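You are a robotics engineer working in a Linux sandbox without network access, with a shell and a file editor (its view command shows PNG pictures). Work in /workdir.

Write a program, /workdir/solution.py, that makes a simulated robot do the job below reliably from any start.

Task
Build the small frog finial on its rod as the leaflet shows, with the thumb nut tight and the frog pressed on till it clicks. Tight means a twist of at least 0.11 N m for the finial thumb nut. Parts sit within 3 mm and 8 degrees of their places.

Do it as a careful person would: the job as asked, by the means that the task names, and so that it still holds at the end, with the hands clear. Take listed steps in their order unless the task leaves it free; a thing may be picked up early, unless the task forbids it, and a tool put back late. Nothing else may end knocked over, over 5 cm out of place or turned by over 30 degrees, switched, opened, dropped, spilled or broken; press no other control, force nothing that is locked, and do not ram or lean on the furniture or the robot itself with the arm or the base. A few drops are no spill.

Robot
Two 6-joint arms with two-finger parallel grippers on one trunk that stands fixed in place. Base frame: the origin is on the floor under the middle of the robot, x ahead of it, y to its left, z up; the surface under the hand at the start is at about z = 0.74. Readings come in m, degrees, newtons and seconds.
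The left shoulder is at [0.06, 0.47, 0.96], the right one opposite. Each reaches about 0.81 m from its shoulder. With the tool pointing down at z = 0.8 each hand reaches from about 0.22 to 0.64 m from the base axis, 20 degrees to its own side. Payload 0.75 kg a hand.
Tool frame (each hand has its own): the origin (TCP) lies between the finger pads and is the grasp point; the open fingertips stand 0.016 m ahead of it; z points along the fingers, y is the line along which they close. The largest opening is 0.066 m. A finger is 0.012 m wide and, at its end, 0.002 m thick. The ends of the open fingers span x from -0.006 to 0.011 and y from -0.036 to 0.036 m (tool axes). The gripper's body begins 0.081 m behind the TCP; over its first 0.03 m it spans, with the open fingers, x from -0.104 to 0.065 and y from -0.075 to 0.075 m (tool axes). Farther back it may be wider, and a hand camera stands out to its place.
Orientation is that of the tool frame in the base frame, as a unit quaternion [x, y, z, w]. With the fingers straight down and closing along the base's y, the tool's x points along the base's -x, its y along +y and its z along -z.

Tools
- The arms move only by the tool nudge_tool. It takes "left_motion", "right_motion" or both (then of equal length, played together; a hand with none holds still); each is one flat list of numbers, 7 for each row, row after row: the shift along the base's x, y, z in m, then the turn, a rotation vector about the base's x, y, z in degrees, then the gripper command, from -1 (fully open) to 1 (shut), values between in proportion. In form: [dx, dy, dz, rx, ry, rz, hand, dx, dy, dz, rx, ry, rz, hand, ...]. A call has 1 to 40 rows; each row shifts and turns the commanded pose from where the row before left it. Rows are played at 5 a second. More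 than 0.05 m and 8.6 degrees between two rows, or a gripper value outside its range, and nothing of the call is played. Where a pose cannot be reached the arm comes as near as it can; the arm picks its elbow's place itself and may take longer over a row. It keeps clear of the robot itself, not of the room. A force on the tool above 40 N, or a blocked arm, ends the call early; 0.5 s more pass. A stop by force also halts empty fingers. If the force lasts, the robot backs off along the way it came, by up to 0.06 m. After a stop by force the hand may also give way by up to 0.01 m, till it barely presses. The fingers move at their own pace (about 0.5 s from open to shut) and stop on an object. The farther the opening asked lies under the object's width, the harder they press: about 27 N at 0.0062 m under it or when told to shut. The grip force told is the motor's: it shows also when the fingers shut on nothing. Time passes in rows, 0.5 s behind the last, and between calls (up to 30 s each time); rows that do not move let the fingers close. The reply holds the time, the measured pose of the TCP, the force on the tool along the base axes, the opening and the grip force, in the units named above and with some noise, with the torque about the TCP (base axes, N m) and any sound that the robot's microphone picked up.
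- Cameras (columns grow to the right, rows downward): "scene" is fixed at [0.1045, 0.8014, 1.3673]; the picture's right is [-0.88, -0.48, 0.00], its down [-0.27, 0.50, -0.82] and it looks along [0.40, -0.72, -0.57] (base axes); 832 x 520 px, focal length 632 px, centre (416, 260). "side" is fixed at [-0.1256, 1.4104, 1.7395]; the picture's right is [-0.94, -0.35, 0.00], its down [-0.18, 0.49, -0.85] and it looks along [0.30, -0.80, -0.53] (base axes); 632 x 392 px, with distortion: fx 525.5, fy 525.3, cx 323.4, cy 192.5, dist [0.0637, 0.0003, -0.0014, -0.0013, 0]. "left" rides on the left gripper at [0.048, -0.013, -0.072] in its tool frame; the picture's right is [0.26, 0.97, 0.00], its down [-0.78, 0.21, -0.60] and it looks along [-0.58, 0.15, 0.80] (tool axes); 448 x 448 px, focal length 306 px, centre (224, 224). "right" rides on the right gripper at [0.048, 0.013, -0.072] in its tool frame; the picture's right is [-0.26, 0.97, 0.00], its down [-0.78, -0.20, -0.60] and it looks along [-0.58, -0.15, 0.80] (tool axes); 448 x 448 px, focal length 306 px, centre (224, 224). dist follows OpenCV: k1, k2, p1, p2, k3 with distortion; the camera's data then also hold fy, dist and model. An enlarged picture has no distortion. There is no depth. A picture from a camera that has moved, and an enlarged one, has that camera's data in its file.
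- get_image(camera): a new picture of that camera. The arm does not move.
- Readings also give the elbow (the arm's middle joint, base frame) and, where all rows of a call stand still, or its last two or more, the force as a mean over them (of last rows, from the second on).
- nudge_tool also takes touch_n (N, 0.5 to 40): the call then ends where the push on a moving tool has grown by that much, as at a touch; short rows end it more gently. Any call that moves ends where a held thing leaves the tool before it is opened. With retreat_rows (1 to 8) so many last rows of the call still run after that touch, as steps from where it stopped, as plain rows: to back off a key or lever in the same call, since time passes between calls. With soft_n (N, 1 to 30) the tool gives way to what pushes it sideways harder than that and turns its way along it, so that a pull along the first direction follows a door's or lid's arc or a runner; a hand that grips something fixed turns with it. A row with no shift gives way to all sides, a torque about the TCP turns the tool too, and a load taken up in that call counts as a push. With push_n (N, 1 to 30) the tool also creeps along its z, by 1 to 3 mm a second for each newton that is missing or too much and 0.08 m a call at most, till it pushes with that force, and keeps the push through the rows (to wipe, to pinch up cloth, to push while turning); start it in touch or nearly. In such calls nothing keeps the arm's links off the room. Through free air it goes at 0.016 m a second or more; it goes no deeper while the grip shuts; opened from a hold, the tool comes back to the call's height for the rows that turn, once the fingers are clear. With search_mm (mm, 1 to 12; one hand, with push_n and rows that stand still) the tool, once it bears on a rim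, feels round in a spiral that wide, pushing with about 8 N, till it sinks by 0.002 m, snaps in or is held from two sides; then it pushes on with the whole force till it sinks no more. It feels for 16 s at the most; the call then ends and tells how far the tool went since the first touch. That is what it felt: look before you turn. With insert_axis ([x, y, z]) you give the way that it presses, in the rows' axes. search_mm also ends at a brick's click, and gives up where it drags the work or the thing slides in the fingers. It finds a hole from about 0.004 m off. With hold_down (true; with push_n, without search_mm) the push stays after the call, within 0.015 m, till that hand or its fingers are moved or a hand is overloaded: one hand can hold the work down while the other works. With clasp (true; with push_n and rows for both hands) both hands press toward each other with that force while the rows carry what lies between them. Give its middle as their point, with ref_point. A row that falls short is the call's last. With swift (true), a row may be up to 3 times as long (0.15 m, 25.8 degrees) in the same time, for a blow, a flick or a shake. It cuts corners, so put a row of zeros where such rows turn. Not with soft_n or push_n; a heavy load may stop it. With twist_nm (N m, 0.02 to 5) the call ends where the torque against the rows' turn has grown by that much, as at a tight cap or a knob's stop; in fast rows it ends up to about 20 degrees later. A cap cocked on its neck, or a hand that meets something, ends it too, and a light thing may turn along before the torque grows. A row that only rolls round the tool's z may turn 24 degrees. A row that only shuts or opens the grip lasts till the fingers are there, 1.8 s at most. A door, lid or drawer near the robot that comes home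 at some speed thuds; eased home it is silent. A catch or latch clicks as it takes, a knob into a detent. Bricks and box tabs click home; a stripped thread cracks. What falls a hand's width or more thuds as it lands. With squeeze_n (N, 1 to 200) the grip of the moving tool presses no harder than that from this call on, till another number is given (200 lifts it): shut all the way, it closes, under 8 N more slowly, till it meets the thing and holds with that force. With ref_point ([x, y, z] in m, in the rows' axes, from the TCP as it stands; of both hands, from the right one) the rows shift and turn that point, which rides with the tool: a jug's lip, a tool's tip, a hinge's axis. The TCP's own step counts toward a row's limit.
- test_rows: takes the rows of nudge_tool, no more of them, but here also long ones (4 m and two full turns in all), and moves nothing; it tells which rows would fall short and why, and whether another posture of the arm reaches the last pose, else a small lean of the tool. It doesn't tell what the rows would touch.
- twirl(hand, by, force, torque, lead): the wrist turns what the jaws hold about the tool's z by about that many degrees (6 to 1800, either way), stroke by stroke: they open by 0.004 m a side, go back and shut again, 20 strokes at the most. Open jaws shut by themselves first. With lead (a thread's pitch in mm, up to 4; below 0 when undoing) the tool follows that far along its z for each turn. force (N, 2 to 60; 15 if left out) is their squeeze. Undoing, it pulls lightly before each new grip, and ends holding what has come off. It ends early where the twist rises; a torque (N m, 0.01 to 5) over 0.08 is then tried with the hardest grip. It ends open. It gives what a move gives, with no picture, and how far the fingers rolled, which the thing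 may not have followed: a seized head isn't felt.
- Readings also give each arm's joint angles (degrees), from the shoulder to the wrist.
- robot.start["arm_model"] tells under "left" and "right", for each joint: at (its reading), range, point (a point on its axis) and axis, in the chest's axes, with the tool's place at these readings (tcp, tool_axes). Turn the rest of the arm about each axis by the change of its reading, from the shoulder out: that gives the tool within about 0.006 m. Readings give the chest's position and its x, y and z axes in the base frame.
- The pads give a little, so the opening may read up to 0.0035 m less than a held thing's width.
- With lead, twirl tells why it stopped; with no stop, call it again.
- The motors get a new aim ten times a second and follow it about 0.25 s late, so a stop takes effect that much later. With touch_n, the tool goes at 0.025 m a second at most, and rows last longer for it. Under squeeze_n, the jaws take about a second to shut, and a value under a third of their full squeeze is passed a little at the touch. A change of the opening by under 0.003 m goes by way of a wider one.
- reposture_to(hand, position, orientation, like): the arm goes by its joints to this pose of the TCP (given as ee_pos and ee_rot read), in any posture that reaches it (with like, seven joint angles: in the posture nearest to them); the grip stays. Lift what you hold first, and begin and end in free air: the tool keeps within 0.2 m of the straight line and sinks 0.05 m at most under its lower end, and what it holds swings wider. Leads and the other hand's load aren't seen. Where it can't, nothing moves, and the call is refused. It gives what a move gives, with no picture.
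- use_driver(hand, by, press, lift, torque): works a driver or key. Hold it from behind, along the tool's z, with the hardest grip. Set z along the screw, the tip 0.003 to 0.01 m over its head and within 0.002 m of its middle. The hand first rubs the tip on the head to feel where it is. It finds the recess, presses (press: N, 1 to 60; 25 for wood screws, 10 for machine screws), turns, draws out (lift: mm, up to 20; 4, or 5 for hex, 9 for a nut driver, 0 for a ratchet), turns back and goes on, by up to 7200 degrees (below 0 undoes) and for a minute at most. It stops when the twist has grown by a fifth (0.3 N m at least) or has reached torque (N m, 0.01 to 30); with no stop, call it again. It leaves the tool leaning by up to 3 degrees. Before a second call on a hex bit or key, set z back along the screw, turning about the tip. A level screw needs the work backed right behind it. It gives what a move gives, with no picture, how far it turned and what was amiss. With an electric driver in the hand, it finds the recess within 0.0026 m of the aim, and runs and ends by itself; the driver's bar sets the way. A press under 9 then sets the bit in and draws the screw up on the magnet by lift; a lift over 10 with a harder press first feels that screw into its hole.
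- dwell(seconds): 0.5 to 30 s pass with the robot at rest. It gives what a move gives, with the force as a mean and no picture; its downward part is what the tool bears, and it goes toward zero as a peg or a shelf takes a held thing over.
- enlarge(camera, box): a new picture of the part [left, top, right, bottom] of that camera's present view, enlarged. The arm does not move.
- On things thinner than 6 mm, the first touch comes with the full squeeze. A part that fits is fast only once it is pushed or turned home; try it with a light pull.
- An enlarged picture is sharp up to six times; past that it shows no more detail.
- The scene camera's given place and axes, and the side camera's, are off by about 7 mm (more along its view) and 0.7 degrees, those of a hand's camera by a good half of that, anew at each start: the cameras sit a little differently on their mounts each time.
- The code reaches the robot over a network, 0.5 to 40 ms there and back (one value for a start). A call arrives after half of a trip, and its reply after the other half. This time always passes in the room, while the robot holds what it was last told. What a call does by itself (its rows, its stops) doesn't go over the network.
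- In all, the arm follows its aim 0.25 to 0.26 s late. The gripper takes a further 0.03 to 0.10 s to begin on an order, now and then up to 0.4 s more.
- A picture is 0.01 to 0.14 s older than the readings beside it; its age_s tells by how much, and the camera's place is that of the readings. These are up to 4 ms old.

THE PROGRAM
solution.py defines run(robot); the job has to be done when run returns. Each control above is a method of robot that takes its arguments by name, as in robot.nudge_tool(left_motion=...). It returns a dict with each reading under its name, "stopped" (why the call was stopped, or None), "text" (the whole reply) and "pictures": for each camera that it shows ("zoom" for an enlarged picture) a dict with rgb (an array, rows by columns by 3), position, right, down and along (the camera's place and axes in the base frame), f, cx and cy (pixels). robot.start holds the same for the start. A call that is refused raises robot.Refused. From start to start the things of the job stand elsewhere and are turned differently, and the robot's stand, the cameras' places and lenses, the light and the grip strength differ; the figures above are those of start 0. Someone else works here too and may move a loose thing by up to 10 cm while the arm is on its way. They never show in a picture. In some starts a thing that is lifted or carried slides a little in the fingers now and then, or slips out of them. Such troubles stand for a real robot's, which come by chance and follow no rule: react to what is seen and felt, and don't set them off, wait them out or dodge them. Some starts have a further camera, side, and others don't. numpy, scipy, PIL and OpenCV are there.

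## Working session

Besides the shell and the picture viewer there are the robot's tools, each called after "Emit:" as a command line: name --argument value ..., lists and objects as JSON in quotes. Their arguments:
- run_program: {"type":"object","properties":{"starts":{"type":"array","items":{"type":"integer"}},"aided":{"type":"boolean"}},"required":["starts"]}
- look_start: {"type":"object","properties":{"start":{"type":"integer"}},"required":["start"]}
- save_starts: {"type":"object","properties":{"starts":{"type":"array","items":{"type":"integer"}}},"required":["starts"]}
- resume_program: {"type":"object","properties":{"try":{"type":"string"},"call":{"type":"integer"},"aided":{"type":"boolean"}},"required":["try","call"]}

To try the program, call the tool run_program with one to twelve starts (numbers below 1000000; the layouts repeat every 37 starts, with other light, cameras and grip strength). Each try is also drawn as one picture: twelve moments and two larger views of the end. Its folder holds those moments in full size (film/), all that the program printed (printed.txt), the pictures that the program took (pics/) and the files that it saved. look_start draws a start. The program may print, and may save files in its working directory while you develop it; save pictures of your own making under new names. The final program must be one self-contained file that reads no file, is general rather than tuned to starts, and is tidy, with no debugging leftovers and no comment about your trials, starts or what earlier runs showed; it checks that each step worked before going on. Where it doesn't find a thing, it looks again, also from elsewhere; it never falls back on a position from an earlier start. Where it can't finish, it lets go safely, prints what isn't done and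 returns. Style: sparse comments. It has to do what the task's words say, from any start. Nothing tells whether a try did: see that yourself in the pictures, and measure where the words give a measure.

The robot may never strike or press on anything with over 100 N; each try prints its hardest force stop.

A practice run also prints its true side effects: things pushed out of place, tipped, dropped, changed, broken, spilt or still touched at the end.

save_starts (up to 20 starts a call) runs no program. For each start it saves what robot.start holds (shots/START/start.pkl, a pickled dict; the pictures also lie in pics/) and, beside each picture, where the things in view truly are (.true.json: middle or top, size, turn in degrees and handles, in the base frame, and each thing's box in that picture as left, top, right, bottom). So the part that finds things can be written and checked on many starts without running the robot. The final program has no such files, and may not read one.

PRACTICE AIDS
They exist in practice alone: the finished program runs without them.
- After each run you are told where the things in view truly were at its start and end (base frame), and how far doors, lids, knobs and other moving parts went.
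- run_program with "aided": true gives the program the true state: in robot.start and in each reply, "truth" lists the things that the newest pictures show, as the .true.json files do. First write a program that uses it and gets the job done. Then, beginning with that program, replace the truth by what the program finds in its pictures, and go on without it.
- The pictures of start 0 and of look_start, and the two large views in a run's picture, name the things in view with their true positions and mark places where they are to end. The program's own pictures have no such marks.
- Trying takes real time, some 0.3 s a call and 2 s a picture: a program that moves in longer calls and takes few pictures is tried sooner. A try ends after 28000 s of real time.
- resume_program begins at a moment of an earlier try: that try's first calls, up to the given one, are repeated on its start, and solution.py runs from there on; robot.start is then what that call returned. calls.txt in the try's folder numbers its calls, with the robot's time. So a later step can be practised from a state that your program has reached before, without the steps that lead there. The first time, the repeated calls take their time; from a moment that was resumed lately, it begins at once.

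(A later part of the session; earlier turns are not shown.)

```bash
cd /workdir && cat src/f_parts.py src/g_fit.py src/h_room.py src/i_find.py
```

```text
ANGLES = np.linspace(0, 2 * np.pi, 72, endpoint=False)


def ring(radius, z):
    return np.c_[radius * np.cos(ANGLES), radius * np.sin(ANGLES), np.full(len(ANGLES), z)]


def within(polygon, uv):
    """How far the points lie inside a convex polygon (below zero: outside)."""
    edge = unit(np.roll(polygon, -1, 0) - polygon)
    depth = edge[:, 0] * (uv[:, None, 1] - polygon[:, 1]) - edge[:, 1] * (uv[:, None, 0] - polygon[:, 0])
    return depth.min(1)


def hull(uv):
    return cv2.convexHull(uv.astype(np.float32), returnPoints=False)[:, 0]


def finger_polygons(view):
    if not hasattr(view, "fingers"):
        view.fingers = []
        for side in (1, -1):
            uv = view.project(np.vstack([finger_corners(view.gap, side, b) for b in (0, 0.06)]), view.arm.eye)
            view.fingers.append(uv[hull(uv)])
    return view.fingers


def in_sight(view, uv, margin=2.0):
    seen = view.inside(uv, margin + 1)
    for polygon in finger_polygons(view) + view.covers:
        seen &= within(polygon, uv) < -margin * view.f / 306
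    return seen


def shadow(shape, T, view):
    uv = view.project(apply(T, shape.cloud))
    return uv[hull(uv)]


class Turned:
    """A turned part: convex pieces, each a list of (radius, height) in mm, with a bore of that radius."""

    def __init__(self, name, colour, bore, *pieces):
        self.name, self.colour, self.bore = name, colour, bore / 1000
        pieces = [np.array(piece) / 1000 for piece in pieces]
        self.radius, self.height = np.vstack(pieces).max(0)
        self.pieces = [np.vstack([ring(*rz) for rz in piece]) for piece in pieces]
        self.cloud = np.vstack(self.pieces)

    def outline(self, T, view, count=100):
        """Points on the silhouette, in the part's frame, and their outward normals in the picture."""
        polygons, found = [], []
        for piece in self.pieces:
            uv = view.project(apply(T, piece))
            corners = hull(uv)
            polygons.append(uv[corners])
            corners = np.r_[corners, corners[0]]
            way = np.r_[0, np.cumsum(norm(np.diff(uv[corners], axis=0), axis=1))]
            at = (np.arange(count) + 0.5) / count * way[-1]
            points = np.array([np.interp(at, way, piece[corners, k]) for k in range(3)]).T
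            uv = view.project(apply(T, points))
            found.append((points, unit(np.roll(uv, -1, 0) - np.roll(uv, 1, 0)) @ [[0, -1], [1, 0]], uv))
        for k, (points, normals, uv) in enumerate(found):
            free = np.all([within(p, uv) < 0 for j, p in enumerate(polygons) if j != k] + [np.ones(count, bool)], 0)
            found[k] = points[free], normals[free]
        return tuple(np.vstack(column) for column in zip(*found))

    def mouth(self, T, view):
        """Points round the end of the bore that faces the camera, if one does."""
        camera = apply(inv(T), view.T[:3, 3])
        end = self.height * (camera[2] > 0)
        return ring(self.bore, end)[::2] if self.bore and abs(unit(camera - end * UP)[2]) > 0.3 else np.zeros((0, 3))

    def rim(self, T, view):
        points = self.mouth(T, view)
        uv = view.project(apply(T, points))
        return points, unit(np.roll(uv, -1, 0) - np.roll(uv, 1, 0)) @ [[0, -1], [1, 0]]

    def edges(self, T, view):
        return tuple(np.vstack(column) for column in zip(self.outline(T, view), self.rim(T, view)))


class Figure:
    """A mirror-symmetric figure of rounded limbs, each from one ball (x, y, z, radius in mm) to another."""

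    def __init__(self, name, colour, *limbs):
        self.name, self.colour, self.bore = name, colour, 0.0
        half = np.vstack([np.linspace(limb[:4], limb[4:], 7) for limb in limbs]) / 1000
        balls = np.vstack([half, half * [1, -1, 1, 1]])
        self.centres, self.radii = balls[:, :3], balls[:, 3]
        spokes = unit(np.array(list(itertools.product((-1, 0, 1), repeat=3))))
        shells = np.maximum(self.centres[:, None] + self.radii[:, None, None] * spokes, [-1, -1, 0])
        self.pieces = list(shells.reshape(-1, 7, 27, 3)[:, ::6].reshape(-1, 54, 3))
        self.cloud = np.vstack(self.pieces)
        self.radius, self.height = norm(self.cloud[:, :2], axis=1).max(), self.cloud[:, 2].max()

    def mouth(self, T, view):
        return np.zeros((0, 3))

    def edges(self, T, view):
        camera = apply(inv(T), view.T[:3, 3])
        sight = unit(self.centres - camera)
        u = unit(np.cross(sight, [0.3, 0.5, 0.1]))
        out = u[:, None] * np.cos(ANGLES[::3, None]) + np.cross(sight, u)[:, None] * np.sin(ANGLES[::3, None])
        points = (self.centres[:, None] + self.radii[:, None, None] * out).reshape(-1, 3)
        gap = norm(self.centres - camera, axis=1) ** 2 - (unit(points - camera) @ (self.centres - camera).T) ** 2
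        free = np.all(gap > (self.radii - 0.00005) ** 2, 1) & (points[:, 2] > 0)
        points, out = points[free], out.reshape(-1, 3)[free]
        uv = view.project(apply(T, points))
        kept = np.unique(np.round(uv * norm(camera) / view.f / 0.0016), axis=0, return_index=True)[1]
        return points[kept], unit(view.project(apply(T, points + 0.0002 * out)) - uv)[kept]


SPHERE = [(np.sqrt(28 ** 2 - (z - 25) ** 2), z) for z in 25 + 28 * np.sin(np.linspace(-1.104, 1.104, 17))]
PLINTH = Turned("plinth disc", "cream", 4.5, [(28, 0), (29, 1), (29, 8.4), (27.6, 9.8), (24.3, 12)])
SPOOL = Turned("waisted spool", "green", 4.5, [(22, 0), (23, 1), (23, 5), (14.5, 11)],
               [(13.2, 11), (13.2, 19)], [(14.5, 19), (23, 25), (23, 29), (22, 30)])
BEAD = Turned("bead ring", "blue", 4.5, [(14, 0), (17, 1.7), (18, 3.3), (18, 6.7), (17, 8.3), (14, 10)])
CUP = Turned("flared cup", "orange", 4.5, [(15, 0), (22, 7), (22, 15), (21, 16)])
BALL = Turned("finial ball", "green", 4.5, SPHERE)
COLLAR = Turned("neck collar", "cream", 4.5, [(16, 0), (17, 1), (17, 9), (12, 14)])
NUT = Turned("thumb nut", "brass", 4.2, [(12.3, 0), (13.3, 1), (13.3, 10), (12, 11)])
PAD = Turned("lily pad", "teal", 3.5, [(24, 0), (29, 2), (29, 7.5), (27.5, 8.7), (20, 9)])
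DISC = [(53, 0), (54.8, 1.8), (54.8, 11), (52.6, 12.7)]
BASE = Turned("foot", "green", 0, DISC)
FOOT = Turned("foot", "green", 0, DISC, [(4, 20), (4, 156), (3, 158)], [(3, 158), (3, 182.7), (1.7, 184.6)])
FROG = Figure("frog", "green",
              (-7.5, -0.5, 10.2, 13.0, 2.8, 0.7, 21.5, 12.2), (3.6, 0.4, 27.5, 10.7, 14.5, 0.0, 29.3, 6.5),
              (8.5, 5.0, 32.9, 4.4, 8.1, 6.9, 36.0, 4.6), (-13.8, 10.9, 7.0, 6.9, -0.9, 17.7, 10.6, 5.5),
              (-0.2, 18.3, 9.9, 3.8, -10.4, 16.6, 3.0, 4.0), (-9.5, 17.4, 2.4, 2.8, 5.2, 19.9, 1.6, 2.4),
              (7.6, 9.6, 19.1, 4.8, 13.4, 10.7, 5.5, 3.0), (13.7, 12.0, 2.0, 1.2, 20.2, 15.0, 1.5, 1.6),
              (14.5, 10.0, 2.6, 1.2, 19.9, 11.0, 1.4, 1.9), (13.7, 9.0, 2.0, 1.0, 20.4, 6.9, 1.5, 1.4),
              (-9.8, 0.0, 7.7, 10.0, -12.5, 9.2, 8.0, 7.8), (4.9, 0.4, 17.2, 9.3, 5.7, 6.1, 19.2, 7.7))


CONTRAST = np.array([[0.35, 0.35, 0.35], [1, -1, 0], [0, -1, 1]], np.float32).T


def contour(shape, T, view):
    points, normals = shape.edges(T, view)
    seen = in_sight(view, view.project(apply(T, points)))
    return points[seen], normals[seen]


def search_shape(shape, T, views, span):
    """The shift of T within span, along each axis, that lays the shape's contour best on edges."""
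    step = 1.6 * min(norm(v.T[:3, 3] - T[:3, 3]) / v.f for v in views)
    axes = [np.linspace(-s, s, 2 * int(min(s / step, 30 if span[2] == 0 else 10)) + 1) for s in span]
    shifts = np.array(np.meshgrid(*[a - a.mean() for a in axes])).reshape(3, -1).T
    score = -0.5 * np.sum(np.square(shifts / (np.array(span) + 1e-9)), 1)
    for view in views:
        points, normals = contour(shape, T, view)
        if len(points):
            uv = view.project(apply(T, points[::2]) + shifts[:, None])
            across, along = (norm(sample(view.soft, uv + d) - sample(view.soft, uv - d), axis=2)
                             for d in (1.5 * normals[::2], 1.5 * normals[::2] @ [[0, 1], [-1, 0]]))
            score += ((across - along) / (across + along + 0.12)).sum(1)
    return pose(T[:3, 3] + shifts[score.argmax()], T[:3, :3])


def nearest_edges(view, uv, normals, reach):
    """Offset along each normal to the likeliest edge, and that edge's clearness from 0 to 1."""
    steps = np.arange(-reach - 1, reach + 1.1, 0.25)
    profile = sample(view.rgb, uv[:, None] + steps[:, None] * normals[:, None])
    slope = norm((profile[:, 6:] - profile[:, :-6]) @ CONTRAST, axis=2) / (profile.mean((1, 2))[:, None] + 15)
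    slope = cv2.GaussianBlur(slope, (7, 1), 1.5)
    low, peak, high, steps = slope[:, :-2], slope[:, 1:-1], slope[:, 2:], steps[4:-4]
    clear = np.where((peak > low) & (peak >= high), peak ** 2 / (peak ** 2 + 0.07 ** 2), 0)
    best = np.arange(len(uv)), np.argmax(clear * peak ** 0.3 * np.exp(-np.square(steps / reach)), 1)
    fine = 0.125 * (high - low)[best] / np.maximum((2 * peak - low - high)[best], 1e-6)
    return steps[best[1]] + np.clip(fine, -0.25, 0.25), clear[best]


def fit_shape(shape, T, views, spread, span=None):
    """Pose of the shape by its edges, moved from T as far as spread allows; and the share of edges met."""
    first, spread = T, np.maximum(spread, 1e-7)
    if span is not None:
        T = search_shape(shape, T, views, span)
    for reach in (4, 3, 3, 2, 2, 2):
        rows = []
        for view in views:
            points, normals = contour(shape, T, view)
            if len(points):
                uv = view.project(apply(T, points))
                J = [((view.project(apply(moved(T, e), points)) - uv) * normals).sum(1) / 1e-5 for e in np.eye(6) * 1e-5]
                rows.append(np.column_stack([*J, *nearest_edges(view, uv, normals, reach)]))
        if sum(map(len, rows)) < 20:
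            return T, 0.0
        rows = np.vstack(rows)
        J, offset, clear = rows[:, :6] * spread, rows[:, 6], rows[:, 7]
        gone, x = difference(T, first) / spread, np.zeros(6)
        for _ in range(4):
            w = clear / (1 + np.square((offset - J @ x) / (0.3 * reach))) ** 2
            x = np.linalg.solve(J.T @ (J * w[:, None]) + np.eye(6), J.T @ (w * offset) - gone)
        T = moved(T, x * spread)
    return T, float(np.mean(clear * np.exp(-np.square(offset - J @ x))))


def block(*spans):
    axes = [np.linspace(a, b, int((b - a) / 0.015) + 2) for a, b in spans]
    return np.array(np.meshgrid(*axes)).reshape(3, -1).T


PALM = np.vstack([block((-0.03, 0.03), (-0.075, 0.075), (-0.11, -0.081)),
                  block((-0.112, -0.03), (-0.024, 0.024), (-0.125, -0.092)),
                  block((0.03, 0.07), (-0.035, 0.035), (-0.1, -0.067))])
LINK_RADIUS = 0.038
PLATFORM_EDGE = np.array([0.1, 0.0, -0.135])  # from the shoulder
EASE = np.array([0.2, 0.2, 0.44, 0.2, 0.2, 0.2])


def ground(points):
    return np.where(np.all(np.abs(points[..., :2]) < BOARD_HALF, -1), BOARD_Z, TABLE_Z)


def headroom(points):
    return np.min(points[:, 2] - ground(points))


def post(part, T):
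    """The upright cylinder round the part: x, y, radius, top."""
    points, middle = apply(T, part.cloud), apply(T, [0, 0, part.height / 2])[:2]
    return np.r_[middle, norm(points[:, :2] - middle, axis=1).max(), points[:, 2].max()]


def apart(points, posts):
    """Least distance of the points from upright cylinders given as x, y, radius, top."""
    side = norm(points[:, None, :2] - posts[:, :2], axis=2) - posts[:, 2]
    return np.hypot(np.maximum(side, 0), np.maximum(points[:, None, 2] - posts[:, 3], 0)).min()


def room(arm, T, gap, posts, load=None):
    """How far the arm, with its tool at T, and what it holds stay from posts, board, leaflet and platform."""
    fingers = [finger_corners(gap, side, back) for side in (1, -1) for back in np.arange(0, 0.09, 0.012)]
    fingers = apply(T, np.vstack(fingers + ([] if load is None else [load])))
    palm, wrist = apply(T, PALM), apply(T, [0, 0, -HAND])
    q = arm.joints_for(T)
    elbow = arm.shoulder() + UPPER * (about(2, q[0]) @ about(1, q[1] + KINK))[:, 2]
    links = np.vstack([np.linspace(apply(T, [0, 0, -0.13]), wrist, 5), np.linspace(wrist, elbow, 16)])
    leaflet = np.min(0.2 + 0.5 * (palm[:, 2] - BOARD_Z) - palm[:, 0])
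    hand, arm_links = (np.min((points - arm.shoulder() - PLATFORM_EDGE)[:, ::2].max(1)) for points in (palm, links))
    return min(apart(fingers, posts), apart(palm, posts) - 0.005, min(apart(links, posts), arm_links) - LINK_RADIUS,
               palm[:, 2].min() - BOARD_Z, leaflet, hand)


def strain(arm, T):
    """A cost that grows as the joints near their limits, and is infinite beyond them."""
    q = arm.joints_for(T)
    spare = np.minimum(q - LIMITS[0], LIMITS[1] - q)
    return np.inf if spare.min() < 0 else np.sum(np.maximum(1 - spare / EASE, 0) ** 2) + 0.1 * abs(q[3]) + 0.05 * abs(q[5])


def overhead(arm, T, height):
    """T at that height or more, drawn towards the shoulder and eased until it is in reach."""
    T = raised(T, max(height - T[2, 3], 0))
    back = unit((arm.shoulder() - T[:3, 3]) * [1, 1, 0])
    for _ in range(30):
        if arm.joints_for(T)[2] > LIMITS[0, 2] + 0.1:
            break
        T = pose(T[:3, 3] + 0.01 * back, T[:3, :3])
    return arm.tool(np.clip(arm.joints_for(T), *LIMITS))


def route(arm, goal, posts, load=None):
    """Poses to pass on a free way to the goal."""
    start, gap = arm.tool(), arm.value("finger_gap")
    need = min(0.025, *(room(arm, T, gap, posts, load) - 0.004 for T in (start, goal)))
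    best = -1, None
    for height in (0.0, 0.88, 1.0, 1.04):
        a, b = overhead(arm, start, height), overhead(arm, goal, height)
        heading = arm.heading((a[:3, 3] + b[:3, 3]) / 2)
        home = pose(np.r_[(arm.shoulder() + about(2, heading) @ [0.38, 0, 0])[:2], max(height, 0.9)], tool_axes(heading))
        for via in ([a], [b], [a, b], [a, home, b]):
            stops = [start] + [T for T in via if min(norm(T - start), norm(T - goal)) > 0.001] + [goal]
            path = [q for T0, T1 in zip(stops, stops[1:]) for q in arm.path(T0, T1, 0.15)[1:]]
            if np.all((np.array(path) > LIMITS[0] - 0.1) & (np.array(path) < LIMITS[1] + 0.03)):
                free = min(room(arm, arm.tool(q), gap, posts, load) for q in path)
                if free >= need:
                    return stops[1:]
                best = max(best, (free, stops[1:]), key=lambda option: option[0])
    if best[0] < 0.5 * need:
        raise Trouble(f"no free way was found for the {arm.name} arm")
    return best[1]


def centre_board(arm, views):
    """The grid repeats, so shift the arm's frame by whole cells until the board's grey fills its outline."""
    views = [view for view in views if view.fixed]
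    if not views:
        return
    x, y = np.mgrid[-0.32:0.321:0.01, -0.545:0.546:0.01]
    points = np.c_[x.ravel(), y.ravel(), np.full(x.size, BOARD_Z)]
    votes, looks = np.zeros(x.size), np.zeros(x.size)
    for view in views:
        uv = view.project(points)
        seen = in_sight(view, uv, 8) & (norm(points - view.T[:3, 3], axis=1) < 0.6)
        off = norm(tint(sample(view.logs, uv) - view.grey), axis=1)
        votes += seen * np.clip((0.13 - off) / 0.05, -1, 1)
        looks += seen
    shifts = CELL * np.array(list(itertools.product(range(-3, 4), range(-4, 5))))
    scores = [np.sum((votes / np.maximum(looks, 1))[np.all(np.abs(points[:, :2] - s) < BOARD_HALF, 1)]) for s in shifts]
    shift = shifts[np.argmax(scores)]
    arm.errors = arm.errors - np.r_[shift, np.zeros(16)]
    for view in views:
        view.T = pose(view.T[:3, 3] - np.r_[shift, 0], view.T[:3, :3])


HUES = {"green": (-0.32, -0.65), "blue": (-0.19, 0.59), "brass": (0.29, -0.71), "orange": (0.21, -0.73), "teal": (-0.68, -0.04)}
SPOTS = np.c_[np.mgrid[-0.2:0.201:0.004, -0.376:0.377:0.004].reshape(2, -1).T, np.full(101 * 189, BOARD_Z)]


def likeness(view, colour):
    """For each pixel, from 0 to 1, how well it has that colour when set against the board's grey."""
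    logs = cv2.GaussianBlur(view.logs, (0, 0), 1.0) - view.grey
    hue, light = logs[..., [0, 2]] - logs[..., [1]], logs.mean(2)
    if colour == "cream":
        return np.clip(light / 0.3, 0, 1) * np.clip((0.25 - norm(hue - [0.05, -0.05], axis=2)) / 0.1, 0, 1)
    along = hue @ unit(np.array(HUES[colour]))
    askew = np.arccos(np.clip(along / (norm(hue, axis=2) + 1e-6), -1, 1))
    palest = 0.38 if colour in ("brass", "orange") else 0.2  # the table's wood has nearly their hue
    return np.clip((along - palest) / 0.2, 0, 1) * np.clip((0.55 - askew) / 0.25, 0, 1)


def colour_scores(part, views):
    """For each spot, how well the part's colour fills its body there and ends at its sides."""
    level = 0.7 * part.height
    body = ring(part.radius * (0.3 if part is FROG else 0.7), level)[::9]
    total, looks = np.zeros(len(SPOTS)), np.zeros(len(SPOTS))
    for view in views:
        like = likeness(view, part.colour).astype(np.float32)
        seen = sees(view, SPOTS + level * UP)
        spots = SPOTS[seen]
        aside = unit(np.cross(spots - view.T[:3, 3], UP))[:, None] * [[1], [-1]] * (part.radius + 0.005) + level * UP
        if seen.any():
            inner, outer = (sample(like, view.project(spots[:, None] + points)).mean(1) for points in (body, aside))
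            total[seen] += inner - 0.7 * outer
            looks[seen] += 1
    return cv2.GaussianBlur((total / (looks + 0.3)).reshape(101, 189), (0, 0), part.radius / 0.016).ravel()


def sees(view, points):
    ahead = (points - view.T[:3, 3]) @ view.T[:3, 2]
    return (ahead > 0.05) & (norm(points - view.T[:3, 3], axis=1) < 0.55) & in_sight(view, view.project(points), 6)


def try_spot(part, spot, views):
    """The part's pose near that spot and the share of its edges met, in the views that show it best."""
    rim = spot + ring(part.radius, 0.01)[::6]
    views = sorted((view for view in views if sees(view, rim).mean() > 0.55),
                   key=lambda view: norm(view.T[:3, 3] - spot) / sees(view, rim).mean() ** 2)[:3]
    if not views:
        return pose(spot), 0.0
    spread = [0.01, 0.01, 0, 0, 0, 0.3 * (part is FROG)]
    yaws = ANGLES[::3] if part is FROG else [0]
    fits = [fit_shape(part, pose(spot, about(2, yaw)), views[:2], spread, [0.016, 0.016, 0]) for yaw in yaws]
    T = fit_shape(part, max(fits, key=lambda fit: fit[1])[0], views, spread)[0]
    fits = sorted((fit_shape(part, T, [view], np.multiply(spread, 0.2)) for view in views), key=lambda fit: -fit[1])
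    return fits[0][0], float(np.mean([share for _, share in fits[:2]]))


def find_part(part, views, others):
    """Where these views show the part standing on the board, away from the others' places; or None."""
    views = [view for view in views if view.fixed]
    scores = colour_scores(part, views)
    for other, T in others.items():
        scores[norm(SPOTS - T[:3, 3], axis=1) < 0.7 * (part.radius + other.radius)] = 0
    best = None, 0.52
    for _ in range(5):
        spot = SPOTS[scores.argmax()]
        if scores.max() < 0.17 or best[1] > 0.64:
            break
        best = max(best, try_spot(part, spot, views), key=lambda fit: fit[1])
        scores[norm(SPOTS - spot, axis=1) < part.radius + 0.012] = 0
    return best[0]


def resting(part, middle, R):
    """The pose of the part, turned by R, that rests on the ground with its middle over that spot."""
    T = pose([*middle[:2], BOARD_Z], R) @ pose([0, 0, -part.height / 2])
    return raised(T, -headroom(apply(T, part.cloud)))


def colour_map(part, view):
    """For each pixel, 1 on the part's colour, -1 off it, and 0 where other things are known to be."""
    weights = np.float32(2 * likeness(view, part.colour) - 1)
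    for polygon in finger_polygons(view) + view.covers:
        cv2.fillConvexPoly(weights, np.int32(np.clip(polygon, -5000, 5000)), 0)
    return weights


def overlap(part, T, view, weights):
    """How well the part's silhouette lies on its colour, and the bore's mouth on a dark spot."""
    mask = np.zeros(weights.shape, np.uint8)
    for piece in part.pieces:
        uv = view.project(apply(T, piece))
        cv2.fillConvexPoly(mask, np.int32(16 * uv[hull(uv)] - 8), 1, shift=4)
    area = 3 * np.square(part.radius * view.f / norm(view.T[:3, 3] - apply(T, [0, 0, part.height / 2])))
    score = cv2.mean(weights, mask)[0] * cv2.countNonZero(mask) / area
    uv = view.project(apply(T, part.mouth(T, view)))
    if len(uv):
        inner, outer = (sample(view.soft, uv.mean(0) + k * (uv - uv.mean(0)))[:, 0].mean() for k in (0.5, 1.7))
        score += 0.3 * (min(outer - inner, 0.8) - 0.1)
    return score


def any_pose(part, spot, views):
    """How the part lies near that spot, whichever way up; and the share of its edges met."""
    maps = [colour_map(part, view) for view in views]

    def score(T):
        return np.mean([overlap(part, T, view, weights) for view, weights in zip(views, maps)])

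    def climb(middle, R):
        def at(x):
            return resting(part, middle[:2] + 0.005 * x[:2], turn(0.2 * x[2:]) @ R)

        start = {"initial_simplex": np.eye(6, 5) - 0.2, "maxfev": 110}
        return at(minimize(lambda x: -score(at(x)), np.zeros(5), method="Nelder-Mead", options=start).x)

    if part is FROG:
        ways = [(0, 0)] + list(itertools.product((1.45, 2.2), ANGLES[::9]))
        turns = [about(2, yaw) @ about(1, lean) @ about(2, spin) for lean, spin in ways for yaw in ANGLES[::6]]
    else:
        turns = [np.eye(3), about(1, np.pi)] + [about(2, yaw) @ about(1, lean) for lean in ANGLES[4:33:4] for yaw in ANGLES[::4]]
    for count in (2, 10):
        best = sorted(turns, key=lambda R: -score(resting(part, spot, R)))[:count]
        poses = [climb(spot, R) for R in best]
        spot = apply(max(poses, key=score), [0, 0, part.height / 2])
    fits = [fit_shape(part, T, views, [0.003, 0.003, 0.001, 0.1, 0.1, 0.1]) for T in poses]
    flat = [about(2, yaw_of(T)) for T in poses if lean_of(T) < 0.4] if part is FROG else turns[:2]
    fits += [fit_shape(part, resting(part, spot, R), views, [0.003, 0.003, 0, 0, 0, 0.1], [0.004, 0.004, 0]) for R in flat]
    DEBUG[:] = [(np.degrees(lean_of(T)), np.degrees(np.arctan2(T[1, 2], T[0, 2])), share, score(T)) for T, share in fits]
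    return max(fits, key=lambda fit: fit[1] + score(fit[0]) + 0.03 * (abs(fit[0][2, 2]) > 0.9999))


DEBUG = []
```

```bash
cd /workdir && cat src/a_cam.py src/b_grid.py src/c_kin.py src/d_arm.py src/e_fingers.py
```

```text
import itertools

import cv2
import numpy as np
from numpy.linalg import inv, norm
from scipy.optimize import least_squares, minimize
from scipy.spatial.transform import Rotation

UP = np.array([0.0, 0.0, 1.0])
TABLE_Z, BOARD_Z = 0.74, 0.749
BOARD_HALF = np.array([0.175, 0.35])
CELL = 0.05
GRID_PHASE = np.array([0.0, 0.025])


def turn(vector):
    return cv2.Rodrigues(np.asarray(vector, float))[0]


def turn_of(matrix):
    return Rotation.from_matrix(matrix).as_rotvec()


def unit(v):
    return v / (norm(v, axis=-1, keepdims=True) + 1e-12)


def pose(position, rotation=np.eye(3)):
    T = np.eye(4)
    T[:3, :3], T[:3, 3] = rotation, position
    return T


def apply(T, points):
    return np.asarray(points) @ T[:3, :3].T + T[:3, 3]


def moved(T, x):
    return pose(T[:3, 3] + x[:3], turn(x[3:]) @ T[:3, :3])


def raised(T, height):
    return pose(T[:3, 3] + height * UP, T[:3, :3])


def difference(A, B):
    return np.r_[A[:3, 3] - B[:3, 3], turn_of(A[:3, :3] @ B[:3, :3].T)]


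def yaw_of(T):
    return np.arctan2(T[1, 0], T[0, 0])


def lean_of(T):
    return np.arccos(np.clip(T[2, 2], -1, 1))


def wrap(x, period):
    return (x + period / 2) % period - period / 2


def sample(image, uv):
    uv = np.asarray(uv, np.float32) - 0.5
    flat = uv.reshape(-1, 2)
    wide = np.resize(flat, (len(flat) // 1000 + 1, 1000, 2))
    out = cv2.remap(image, wide, None, cv2.INTER_LINEAR, borderMode=cv2.BORDER_REPLICATE)
    return out.reshape(-1, *image.shape[2:])[:len(flat)].reshape(uv.shape[:-1] + image.shape[2:])


class View:
    """A picture with its camera; T is the camera's pose, read at first and later corrected."""

    def __init__(self, picture):
        self.rgb = np.asarray(picture["rgb"], np.float32)
        self.logs = np.log(self.rgb + 8)
        self.soft = cv2.GaussianBlur(self.logs, (0, 0), 1.0) @ CONTRAST
        self.f = float(picture["f"])
        self.c = np.array([picture["cx"], picture["cy"]], float)
        u, _, vt = np.linalg.svd(np.array([picture[k] for k in ("right", "down", "along")], float).T)
        self.read = pose(picture["position"], u @ vt)
        self.T = self.read.copy()
        self.size = np.array(self.rgb.shape[1::-1])
        self.covers = []

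    def project(self, points, T=None):
        T = self.T if T is None else T
        p = (np.asarray(points) - T[:3, 3]) @ T[:3, :3]
        return self.c + self.f * p[..., :2] / np.maximum(p[..., 2:], 1e-4)

    def rays(self, uv, T=None):
        T = self.T if T is None else T
        xy = (np.asarray(uv, float) - self.c) / self.f
        return np.concatenate([xy, np.ones_like(xy[..., :1])], -1) @ T[:3, :3].T

    def on_level(self, uv, z, T=None):
        T = self.T if T is None else T
        d = self.rays(uv, T)
        return T[:3, 3] + d * (z - T[2, 3]) / np.minimum(d[..., 2:], -1e-3)

    def inside(self, uv, margin=0):
        return np.all((uv > margin) & (uv < self.size - margin), -1)


def tint(logs):
    return logs - logs.mean(-1, keepdims=True)


def board_colour(view):
    """Log colour of the board's grey in this picture, or None where too little of it shows."""
    uv = np.mgrid[2:view.size[0]:4, 2:view.size[1]:4].reshape(2, -1).T
    p = view.on_level(uv, BOARD_Z)
    logs = sample(view.logs, uv[np.all(np.abs(p[:, :2]) < BOARD_HALF - 0.02, 1)])
    logs = logs[(logs.mean(1) > np.log(55)) & (np.ptp(logs, axis=1) < 0.55)]
    if len(logs) < 150:
        return None
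    t = tint(logs[::len(logs) // 500 + 1])
    crowd = (norm(t[:, None] - t, axis=2) < 0.04).sum(1) * np.where(t[:, 0] - t[:, 2] > 0.2, 0.1, 1)
    return np.median(logs[norm(tint(logs) - t[crowd.argmax()], axis=1) < 0.06], 0)


def ridge_points(view, margin):
    """Points and directions of thin bright lines on an even grey ground."""
    grey = cv2.GaussianBlur(view.logs.mean(2), (0, 0), 1.1)
    gy, gx = np.gradient(grey)
    gxy, gxx = np.gradient(gx)
    gyy = np.gradient(gy, axis=0)
    bend = (gxx + gyy) / 2 - np.hypot((gxx - gyy) / 2, gxy)
    angle = 0.5 * np.arctan2(-2 * gxy, gyy - gxx)
    nx, ny = np.cos(angle), np.sin(angle)
    shift = (gx * nx + gy * ny) / np.maximum(-bend, 1e-6)
    v, u = np.nonzero((bend < -0.003) & (np.abs(shift) < 0.55))
    n = np.c_[nx[v, u], ny[v, u]]
    uv = np.c_[u, v] + 0.5 + shift[v, u, None] * n
    soft = cv2.GaussianBlur(view.logs, (0, 0), 1.0)
    a, b, a2, b2 = (sample(soft, uv + k * n) for k in (3.5, -3.5, 6, -6))
    side = (a + b) / 2
    rise = sample(soft, uv).mean(1) - side.mean(1)
    uneven = np.max([np.abs(p - q).mean(1) for p, q in ((a, b), (a, a2), (b, b2))], 0)
    good = ((rise > 0.012) & (rise < 0.3) & (uneven < 0.02 + 0.5 * rise) & (side.mean(1) > np.log(45))
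            & (norm(tint(side - view.grey), axis=1) < 0.13) & view.inside(uv, 4)
            & np.all(np.abs(view.on_level(uv, BOARD_Z)[:, :2]) < BOARD_HALF + margin, 1))
    return uv[good], n[good] @ [[0, 1], [-1, 0]]


def grid_lines(view, uv, along, T, slack):
    """For each ridge point, the board axis across its line, or -1."""
    p = view.on_level(uv, BOARD_Z, T)
    d = unit(view.on_level(uv + along, BOARD_Z, T) - p)
    near = norm(p - T[:3, 3], axis=1) < 3.6 * (T[2, 3] - BOARD_Z)
    return np.where(near & (np.abs(d[:, :2]).min(1) < slack), np.abs(d[:, :2]).argmin(1), -1)


def search_grid(view, uv, along, span):
    """The camera pose near view.T under which the ridge points repeat best with the grid's pitch."""
    axis = grid_lines(view, uv, along, view.T, 0.3)
    sets = [view.rays(uv[axis == k]) for k in (0, 1)]
    sets = [s[::len(s) // 300 + 1] for s in sets]
    if min(map(len, sets)) < 15:
        return None
    steps = np.radians(np.arange(-span, span + 0.1, 1.5))
    turns = np.array([turn(w) for w in itertools.product(steps, repeat=3)]).astype(np.float32)
    heights = (view.T[2, 3] - BOARD_Z + np.arange(-3, 3.1, 0.75) * (0.002 + span / 1500)).astype(np.float32)
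    waves = []
    for k, rays in enumerate(sets):
        rays = rays.T.astype(np.float32)
        slope = turns[:, k] @ rays / np.maximum(-turns[:, 2] @ rays, 0.05)
        phase = slope[:, None] * (heights[:, None] * np.float32(2 * np.pi / CELL))
        waves.append(np.cos(phase).mean(2) + 1j * np.sin(phase).mean(2))
    i, j = np.unravel_index(np.argmax(np.abs(waves[0]) + np.abs(waves[1])), waves[0].shape)
    T = pose(view.T[:3, 3], turns[i] @ view.T[:3, :3])
    T[2, 3] = BOARD_Z + heights[j]
    for k in (0, 1):
        T[k, 3] += wrap(GRID_PHASE[k] - np.angle(waves[k][i, j]) * CELL / (2 * np.pi) - T[k, 3], CELL)
    return T


def fit_grid(view, span):
    """The camera's pose over the board's printed grid, with its 6 x 6 information; None if unclear."""
    uv, along = ridge_points(view, 0.15 if span > 3 else 0.0)
    T = search_grid(view, uv, along, span) if len(uv) > 60 else None
    if T is None:
        return None
    prior = np.diag(1 / np.r_[[0.01] * 3, [0.05] * 3] ** 2)
    for scale in (5, 4, 3, 2, 1.5, 1, 0.7, 0.6, 0.5, 0.5):
        axis = grid_lines(view, uv, along, T, 0.25)
        q, k = uv[axis >= 0], axis[axis >= 0]
        row = np.arange(len(q))
        if len(q) < 40:
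            return None

        def across(points, camera):
            return view.on_level(points, BOARD_Z, camera)[row, k] - GRID_PHASE[k]

        x = across(q, T)
        pixel = np.hypot(across(q + [1, 0], T) - x, across(q + [0, 1], T) - x) + 1e-9
        r = wrap(x, CELL) / pixel
        J = np.array([(across(q, moved(T, e)) - x) / 1e-5 / pixel for e in np.eye(6) * 1e-5]).T
        w = np.clip(1 - (r / (2.5 * scale)) ** 2, 0, 1) ** 2
        info = J.T @ (J * w[:, None])
        T = moved(T, -np.linalg.solve(info + prior, J.T @ (w * r)))
    lines = [np.unique(np.round(x[(w > 0.5) & (k == a)] / CELL), return_counts=True)[1] for a in (0, 1)]
    counts = [int((n >= 15).sum()) for n in lines]
    if min(counts) < 2 or sum(counts) < 5 or w.mean() < 0.55:
        return None
    return T, info


SIDE = {"left": 1, "right": -1}
UPPER, KINK, FORE, HAND = 0.3059, np.arctan(0.2), 0.3, 0.2
LIMITS = np.radians([[-170, -98, 28, -170, 14, -168], [170, 66, 172, 170, 121, 168]])


def about(axis, angle):
    return turn(np.eye(3)[axis] * angle)


def tool_axes(heading, tilt=0.0, roll=0.0):
    """Fingers down, then leant forward by tilt towards heading, and rolled about themselves."""
    return about(2, heading) @ about(1, np.pi - tilt) @ about(2, roll)


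class Kinematics:
    """Joints: waist, shoulder, elbow, forearm roll, wrist pitch, wrist roll."""

    def __init__(self, shoulder):
        self.shoulder = np.asarray(shoulder, float)

    def forward(self, q):
        waist = about(2, q[0])
        fore = waist @ about(1, q[1] + q[2])
        R = fore @ about(2, q[3]) @ about(1, q[4]) @ about(2, q[5])
        elbow = self.shoulder + UPPER * (waist @ about(1, q[1] + KINK))[:, 2]
        return pose(elbow + FORE * fore[:, 2] + HAND * R[:, 2], R)

    def joints(self, T):
        d = T[:3, 3] - HAND * T[:3, 2] - self.shoulder
        span = norm(d)
        bend = np.arccos(np.clip((span ** 2 - UPPER ** 2 - FORE ** 2) / (2 * UPPER * FORE), -1, 1))
        upper = np.arctan2(np.hypot(*d[:2]), d[2]) - np.arctan2(FORE * np.sin(bend), UPPER + FORE * np.cos(bend))
        waist = np.arctan2(d[1], d[0])
        W = (about(2, waist) @ about(1, upper + bend)).T @ T[:3, :3]
        wrist = np.arctan2(W[1, 2], W[0, 2]), np.arccos(np.clip(W[2, 2], -1, 1)), np.arctan2(W[2, 1], -W[2, 0])
        return np.array([waist, upper - KINK, bend + KINK, *wrist])


PLAY = np.radians([0.1, 1.1, 0.15, 0.08, 0.1, 0.1])
STILL = np.radians([0.02, 0.1, 0.04, 0.15, 0.08, 0.5])
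OPEN = 0.066


class Trouble(Exception):
    pass


class Arm:
    """One arm. Poses are true ones in the board's frame; a filter fed by the grid maps readings to them."""

    def __init__(self, rig, name):
        self.rig, self.name, self.side = rig, name, SIDE[name]
        start = rig.robot.start
        self.kin = Kinematics(np.add(start["chest position"], start["arm_model"][name]["point"][1]))
        self.command = self.reading()
        self.grip = -1.0
        self.mount = inv(self.reading()) @ View(start["pictures"][name]).read
        self.eye = self.mount.copy()
        self.origin = np.array([0.46, 0.0, 0.0])
        self.errors = np.zeros(18)
        spread = [0.03, 0.03, 0.005, 0.004, 0.004, 0.03] + [0.012] * 3 + [0.04] * 3 + [0.004] * 3 + [0.008] * 3
        self.doubt = np.diag(np.square(spread))
        self.fixes, self.fixed_at, self.grey = 0, self.q(), None
        self.way, self.bias = np.zeros(6), np.zeros(6)

    def value(self, key):
        return self.rig.state[f"{self.name}_{key}"]

    def reading(self):
        return pose(self.value("ee_pos"), Rotation.from_quat(self.value("ee_rot")).as_matrix())

    def q(self):
        return self.kin.joints(self.reading())

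    def camera_at(self, q, errors=None):
        x = self.errors if errors is None else errors
        return (pose(x[:3], turn(x[3:6])) @ pose(-self.origin) @ self.kin.forward(q + x[6:12])
                @ pose(x[12:15], turn(x[15:])) @ self.mount)

    def tool(self, q=None):
        return self.camera_at(self.q() if q is None else q) @ inv(self.eye)

    def joints_for(self, T):
        x = self.errors
        flange = (pose(self.origin) @ inv(pose(x[:3], turn(x[3:6]))) @ T @ self.eye @ inv(self.mount)
                  @ inv(pose(x[12:15], turn(x[15:]))))
        return self.kin.joints(flange) - x[6:12]

    def shoulder(self):
        return apply(pose(self.errors[:3], turn(self.errors[3:6])), self.kin.shoulder - self.origin)

    def heading(self, point):
        d = np.asarray(point)[:2] - self.shoulder()[:2]
        return np.arctan2(d[1], d[0])

    def view(self, picture):
        view = View(picture)
        view.q = self.kin.joints(view.read @ inv(self.mount))
        view.T, view.arm, view.gap = self.camera_at(view.q), self, self.value("finger_gap")
        view.grey, view.fixed = self.grey, False
        return view

    def look(self):
        view = self.view(self.rig.robot.get_image(camera=self.name)["pictures"][self.name])
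        self.locate(view)
        return view

    def locate(self, view):
        """Correct the arm's model by the grid in this view."""
        grey = board_colour(view)
        if grey is None:
            return
        view.grey = grey
        found = fit_grid(view, 7.5 if self.fixes < 1 else 4.5 if self.fixes < 4 else 1.5)
        if found is None:
            return
        T, info = found
        travel = min(norm(view.q - self.fixed_at), 1.0) + 0.05
        doubt = self.doubt + np.diag(np.r_[np.zeros(12), [0.0004] * 3, [0.001] * 3] ** 2) * travel
        noise = 0.5 * inv(info + np.eye(6)) + np.diag(np.r_[[5e-5] * 3, [2e-4] * 3] ** 2)
        x = self.errors
        for _ in range(3):
            at = self.camera_at(view.q, x)
            H = np.array([difference(self.camera_at(view.q, x + e), at) / 1e-5 for e in np.eye(18) * 1e-5]).T
            miss = difference(T, at) + H @ (x - self.errors)
            weight = inv(H @ doubt @ H.T + noise)
            x = self.errors + doubt @ H.T @ weight @ miss
        if miss @ weight @ miss > 150:
            return
        self.errors, self.doubt = x, doubt - doubt @ H.T @ weight @ H @ doubt
        self.fixes, self.fixed_at, self.grey = self.fixes + 1, view.q, grey
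        view.T, view.fixed = self.camera_at(view.q), True

    def play(self, poses, rest=0, **options):
        """Send commanded poses (base frame) as rows; returns why they were cut short, or None."""
        poses = [self.command] + list(poses)
        poses += [poses[-1]] * rest
        for first in range(0, len(poses) - 1, 40):
            part = poses[first:first + 41]
            steps = [difference(b, a) for a, b in zip(part, part[1:])]
            rows = [float(v) for d in steps for v in (*d[:3], *np.degrees(d[3:]), self.grip)]
            reply = self.rig.call("nudge_tool", **{f"{self.name}_motion": rows}, **options)
            self.command = part[-1]
            if reply["stopped"] or "out of reach" in reply["text"]:
                self.command, self.way = self.reading(), np.zeros(6)
                self.rig.call("reposture_to", hand=self.name, position=self.value("ee_pos"),
                              orientation=self.value("ee_rot"), like=self.value("joint angles"))
                return reply["stopped"] or "out of reach"
        return None

    def path(self, start, T, speed):
        """Joint angles that take the tool straight from start to T, easing in and out."""
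        q0, q1 = self.joints_for(start), self.joints_for(T)
        n = int(max(norm(T[:3, 3] - start[:3, 3]) / (speed / 5), np.abs(q1 - q0).max() / 0.09) * 1.4) + 1
        path = [q0]
        for s in np.linspace(0, 1, n + 1)[1:]:
            s -= 0.4 * np.sin(2 * np.pi * s) / (2 * np.pi)
            axes = self.tool(q0 + s * (q1 - q0))[:3, :3]
            path.append(self.joints_for(pose(start[:3, 3] + s * (T[:3, 3] - start[:3, 3]), axes)))
        return path

    def follow(self, path, learn=1.0):
        """Go along the path with each joint's command leading by its play, and learn that share of the sag."""
        anchor, poses = path[0], [self.command]
        for q in path[1:]:
            moving = np.abs(q - anchor) > STILL
            self.way = np.where(moving, np.sign(q - anchor), self.way)
            anchor = np.where(moving, q, anchor)
            goal = self.kin.forward(np.clip(q + self.bias + self.way * PLAY, *(LIMITS + [[-0.09], [0.05]])))
            step = difference(goal, poses[-1])
            parts = int(max(norm(step[:3]) / 0.048, norm(step[3:]) / 0.145)) + 1
            poses += [moved(poses[-1], step * (k + 1) / parts) for k in range(parts)]
        stop = self.play(poses[1:], 1)
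        if not stop:
            sag = np.clip(self.kin.joints(self.command) - self.q() - self.way * PLAY, -0.06, 0.06)
            self.bias += learn * (sag - self.bias)
        return stop

    def glide(self, T, speed=0.15, learn=1.0):
        return self.follow(self.path(self.tool(), T, speed), learn)

    def solve(self, T, point, joints):
        """Joint angles that have that point of the tool where T has it, changing only those joints."""
        def miss(q):
            now = self.tool(q)
            return np.r_[apply(now, point) - apply(T, point), 0.01 * difference(now, T)[3:]]

        q, free = self.q(), np.eye(6)[joints]
        for _ in range(3):
            J = np.array([(miss(q + 1e-5 * e) - miss(q)) / 1e-5 for e in free]).T
            q = q - np.linalg.lstsq(J, miss(q), rcond=None)[0] @ free
        return q

    def edge(self, T, point):
        """Bring that point of the tool to where T has it, sparing the shoulder, whose play is the widest."""
        q = self.solve(T, point, [0, 2, 4, 5])
        if norm(difference(self.tool(q), T)[3:]) > 0.06 or q[2] < LIMITS[0, 2] - 0.06:
            return self.glide(T, 0.03)
        self.way[1] = 0
        rows = 3 + int(norm(apply(self.tool(), point) - apply(T, point)) / 0.004)
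        return self.follow(np.linspace(self.q(), q, rows), 0.6)

    def swing(self, angle, point):
        """Turn the command a little about the upright through that point of the tool."""
        pivot = apply(self.tool(), point)
        goal = pose(pivot, about(2, angle)) @ pose(-pivot) @ self.tool()
        step = self.solve(goal, point, [0, 2, 3, 4, 5]) - self.q()
        way = np.where(np.abs(step) > STILL, np.sign(step), self.way)
        step, self.way = step + (way - self.way) * PLAY, way
        return self.play([self.kin.forward(self.kin.joints(self.command) + step)])

    def settle(self, T, point, across=0.0006, along=0.001, tries=6):
        """Edge on until that point of the tool is where T has it; returns what is left."""
        for attempt in range(tries + 1):
            miss = apply(self.tool(), point) - apply(T, point)
            if attempt == tries or (norm(miss[:2]) < across and abs(miss[2]) < along):
                return miss
            self.edge(T, point)

    def set_gap(self, gap, **options):
        self.aim_gap(gap)
        return self.play([], 2, **options)

    def aim_gap(self, gap):
        self.grip = float(np.clip(1 - 2 * gap / OPEN, -1, 1))

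    def roll(self, angle, step):
        """Roll about the tool's own axis by that angle, in rows of that step; the other joints rest."""
        n = int(abs(angle) / step + 0.99)
        return self.play([self.command @ pose([0, 0, 0], about(2, angle * (k + 1) / n)) for k in range(n)])

    def twist(self):
        """The torque with which the hand turns clockwise about its axis."""
        return -float(np.dot(self.value("wrist_torque"), self.reading()[:3, 2]))


class Rig:
    def __init__(self, robot):
        self.robot, self.state, self.clicks = robot, robot.start, 0
        self.arms = {name: Arm(self, name) for name in SIDE}

    def call(self, control, **arguments):
        try:
            self.state = getattr(self.robot, control)(**arguments)
        except self.robot.Refused as refusal:
            raise Trouble(f"{control} was refused: {refusal}")
        self.clicks += "click" in self.state["text"] or "snap" in self.state["text"]
        return self.state


TIP = np.array([0.0032, 0.0, 0.0146])


def finger_corners(gap, side, back):
    """Section of a finger, so far behind its tip: inner near, inner far, outer far, outer near corner."""
    near, far = 0.005 + 0.186 * back, -0.005 - 0.361 * back
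    inner, outer = gap / 2 - 0.0002 + 0.1 * back, gap / 2 + 0.0016 + 0.466 * back
    return TIP + [[x, side * y, -back] for x, y in ((near, inner), (far, inner), (far, outer), (near, outer))]


def calibrate_fingers(arm, views):
    """Place the hand's camera against its open fingers, which stay dark while the ground behind them changes."""
    view = views[0]
    image = cv2.GaussianBlur(np.mean([v.rgb.mean(2) for v in views], 0), (0, 0), 0.6)
    starts, ends, middles = [], [], []
    for side in (1, -1):
        tip, back = finger_corners(view.gap, side, 0), finger_corners(view.gap, side, 0.03)
        for a, b, n in ((tip[0], tip[1], 12), (tip[1], back[1], 24), (tip[3], back[3], 24)):
            t = np.linspace(0.1, 0.9, n)[:, None]
            starts += [a + t * (b - a)]
            ends += [a + (t + 0.01) * (b - a)]
            middles += [np.tile((tip.mean(0) + back.mean(0)) / 2, (n, 1))]
    starts, ends, middles = map(np.vstack, (starts, ends, middles))
    first = pose(arm.mount[:3, 3], turn(arm.errors[15:]) @ arm.mount[:3, :3])
    uv = view.project(starts, first)
    normal = unit(view.project(ends, first) - uv) @ [[0, 1], [-1, 0]]
    normal *= np.sign(((uv - view.project(middles, first)) * normal).sum(1))[:, None]
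    shifts = np.mgrid[-11:12, -11:12, -11:12].reshape(3, -1).T * 0.001
    uv = view.project(starts[::3] - shifts[:, None], first)
    contrast = np.log(sample(image, uv + 3 * normal[::3]) + 8) - np.log(sample(image, uv - 3 * normal[::3]) + 8)
    x = np.r_[shifts[np.minimum(contrast, 0.7).mean(1).argmax()], 0, 0, 0]
    for reach in (5, 3, 2):
        uv, steps = view.project(starts, moved(first, x)), np.arange(-reach, reach + 0.01, 0.1)
        at = uv[:, None] + steps[:, None] * normal[:, None]
        slope = sample(image, at + 0.7 * normal[:, None]) - sample(image, at - 0.7 * normal[:, None])
        edge = uv + steps[slope.argmax(1), None] * normal
        fit = least_squares(lambda x: np.r_[((view.project(starts, moved(first, x)) - edge) * normal).sum(1), x[3:] / 0.005],
                            x, loss="soft_l1", f_scale=0.3, x_scale=[0.001] * 3 + [0.01] * 3)
        x = fit.x
    if np.percentile(np.abs(fit.fun), 80) > 0.8:
        return False
    arm.eye = moved(first, x)
    return True
```

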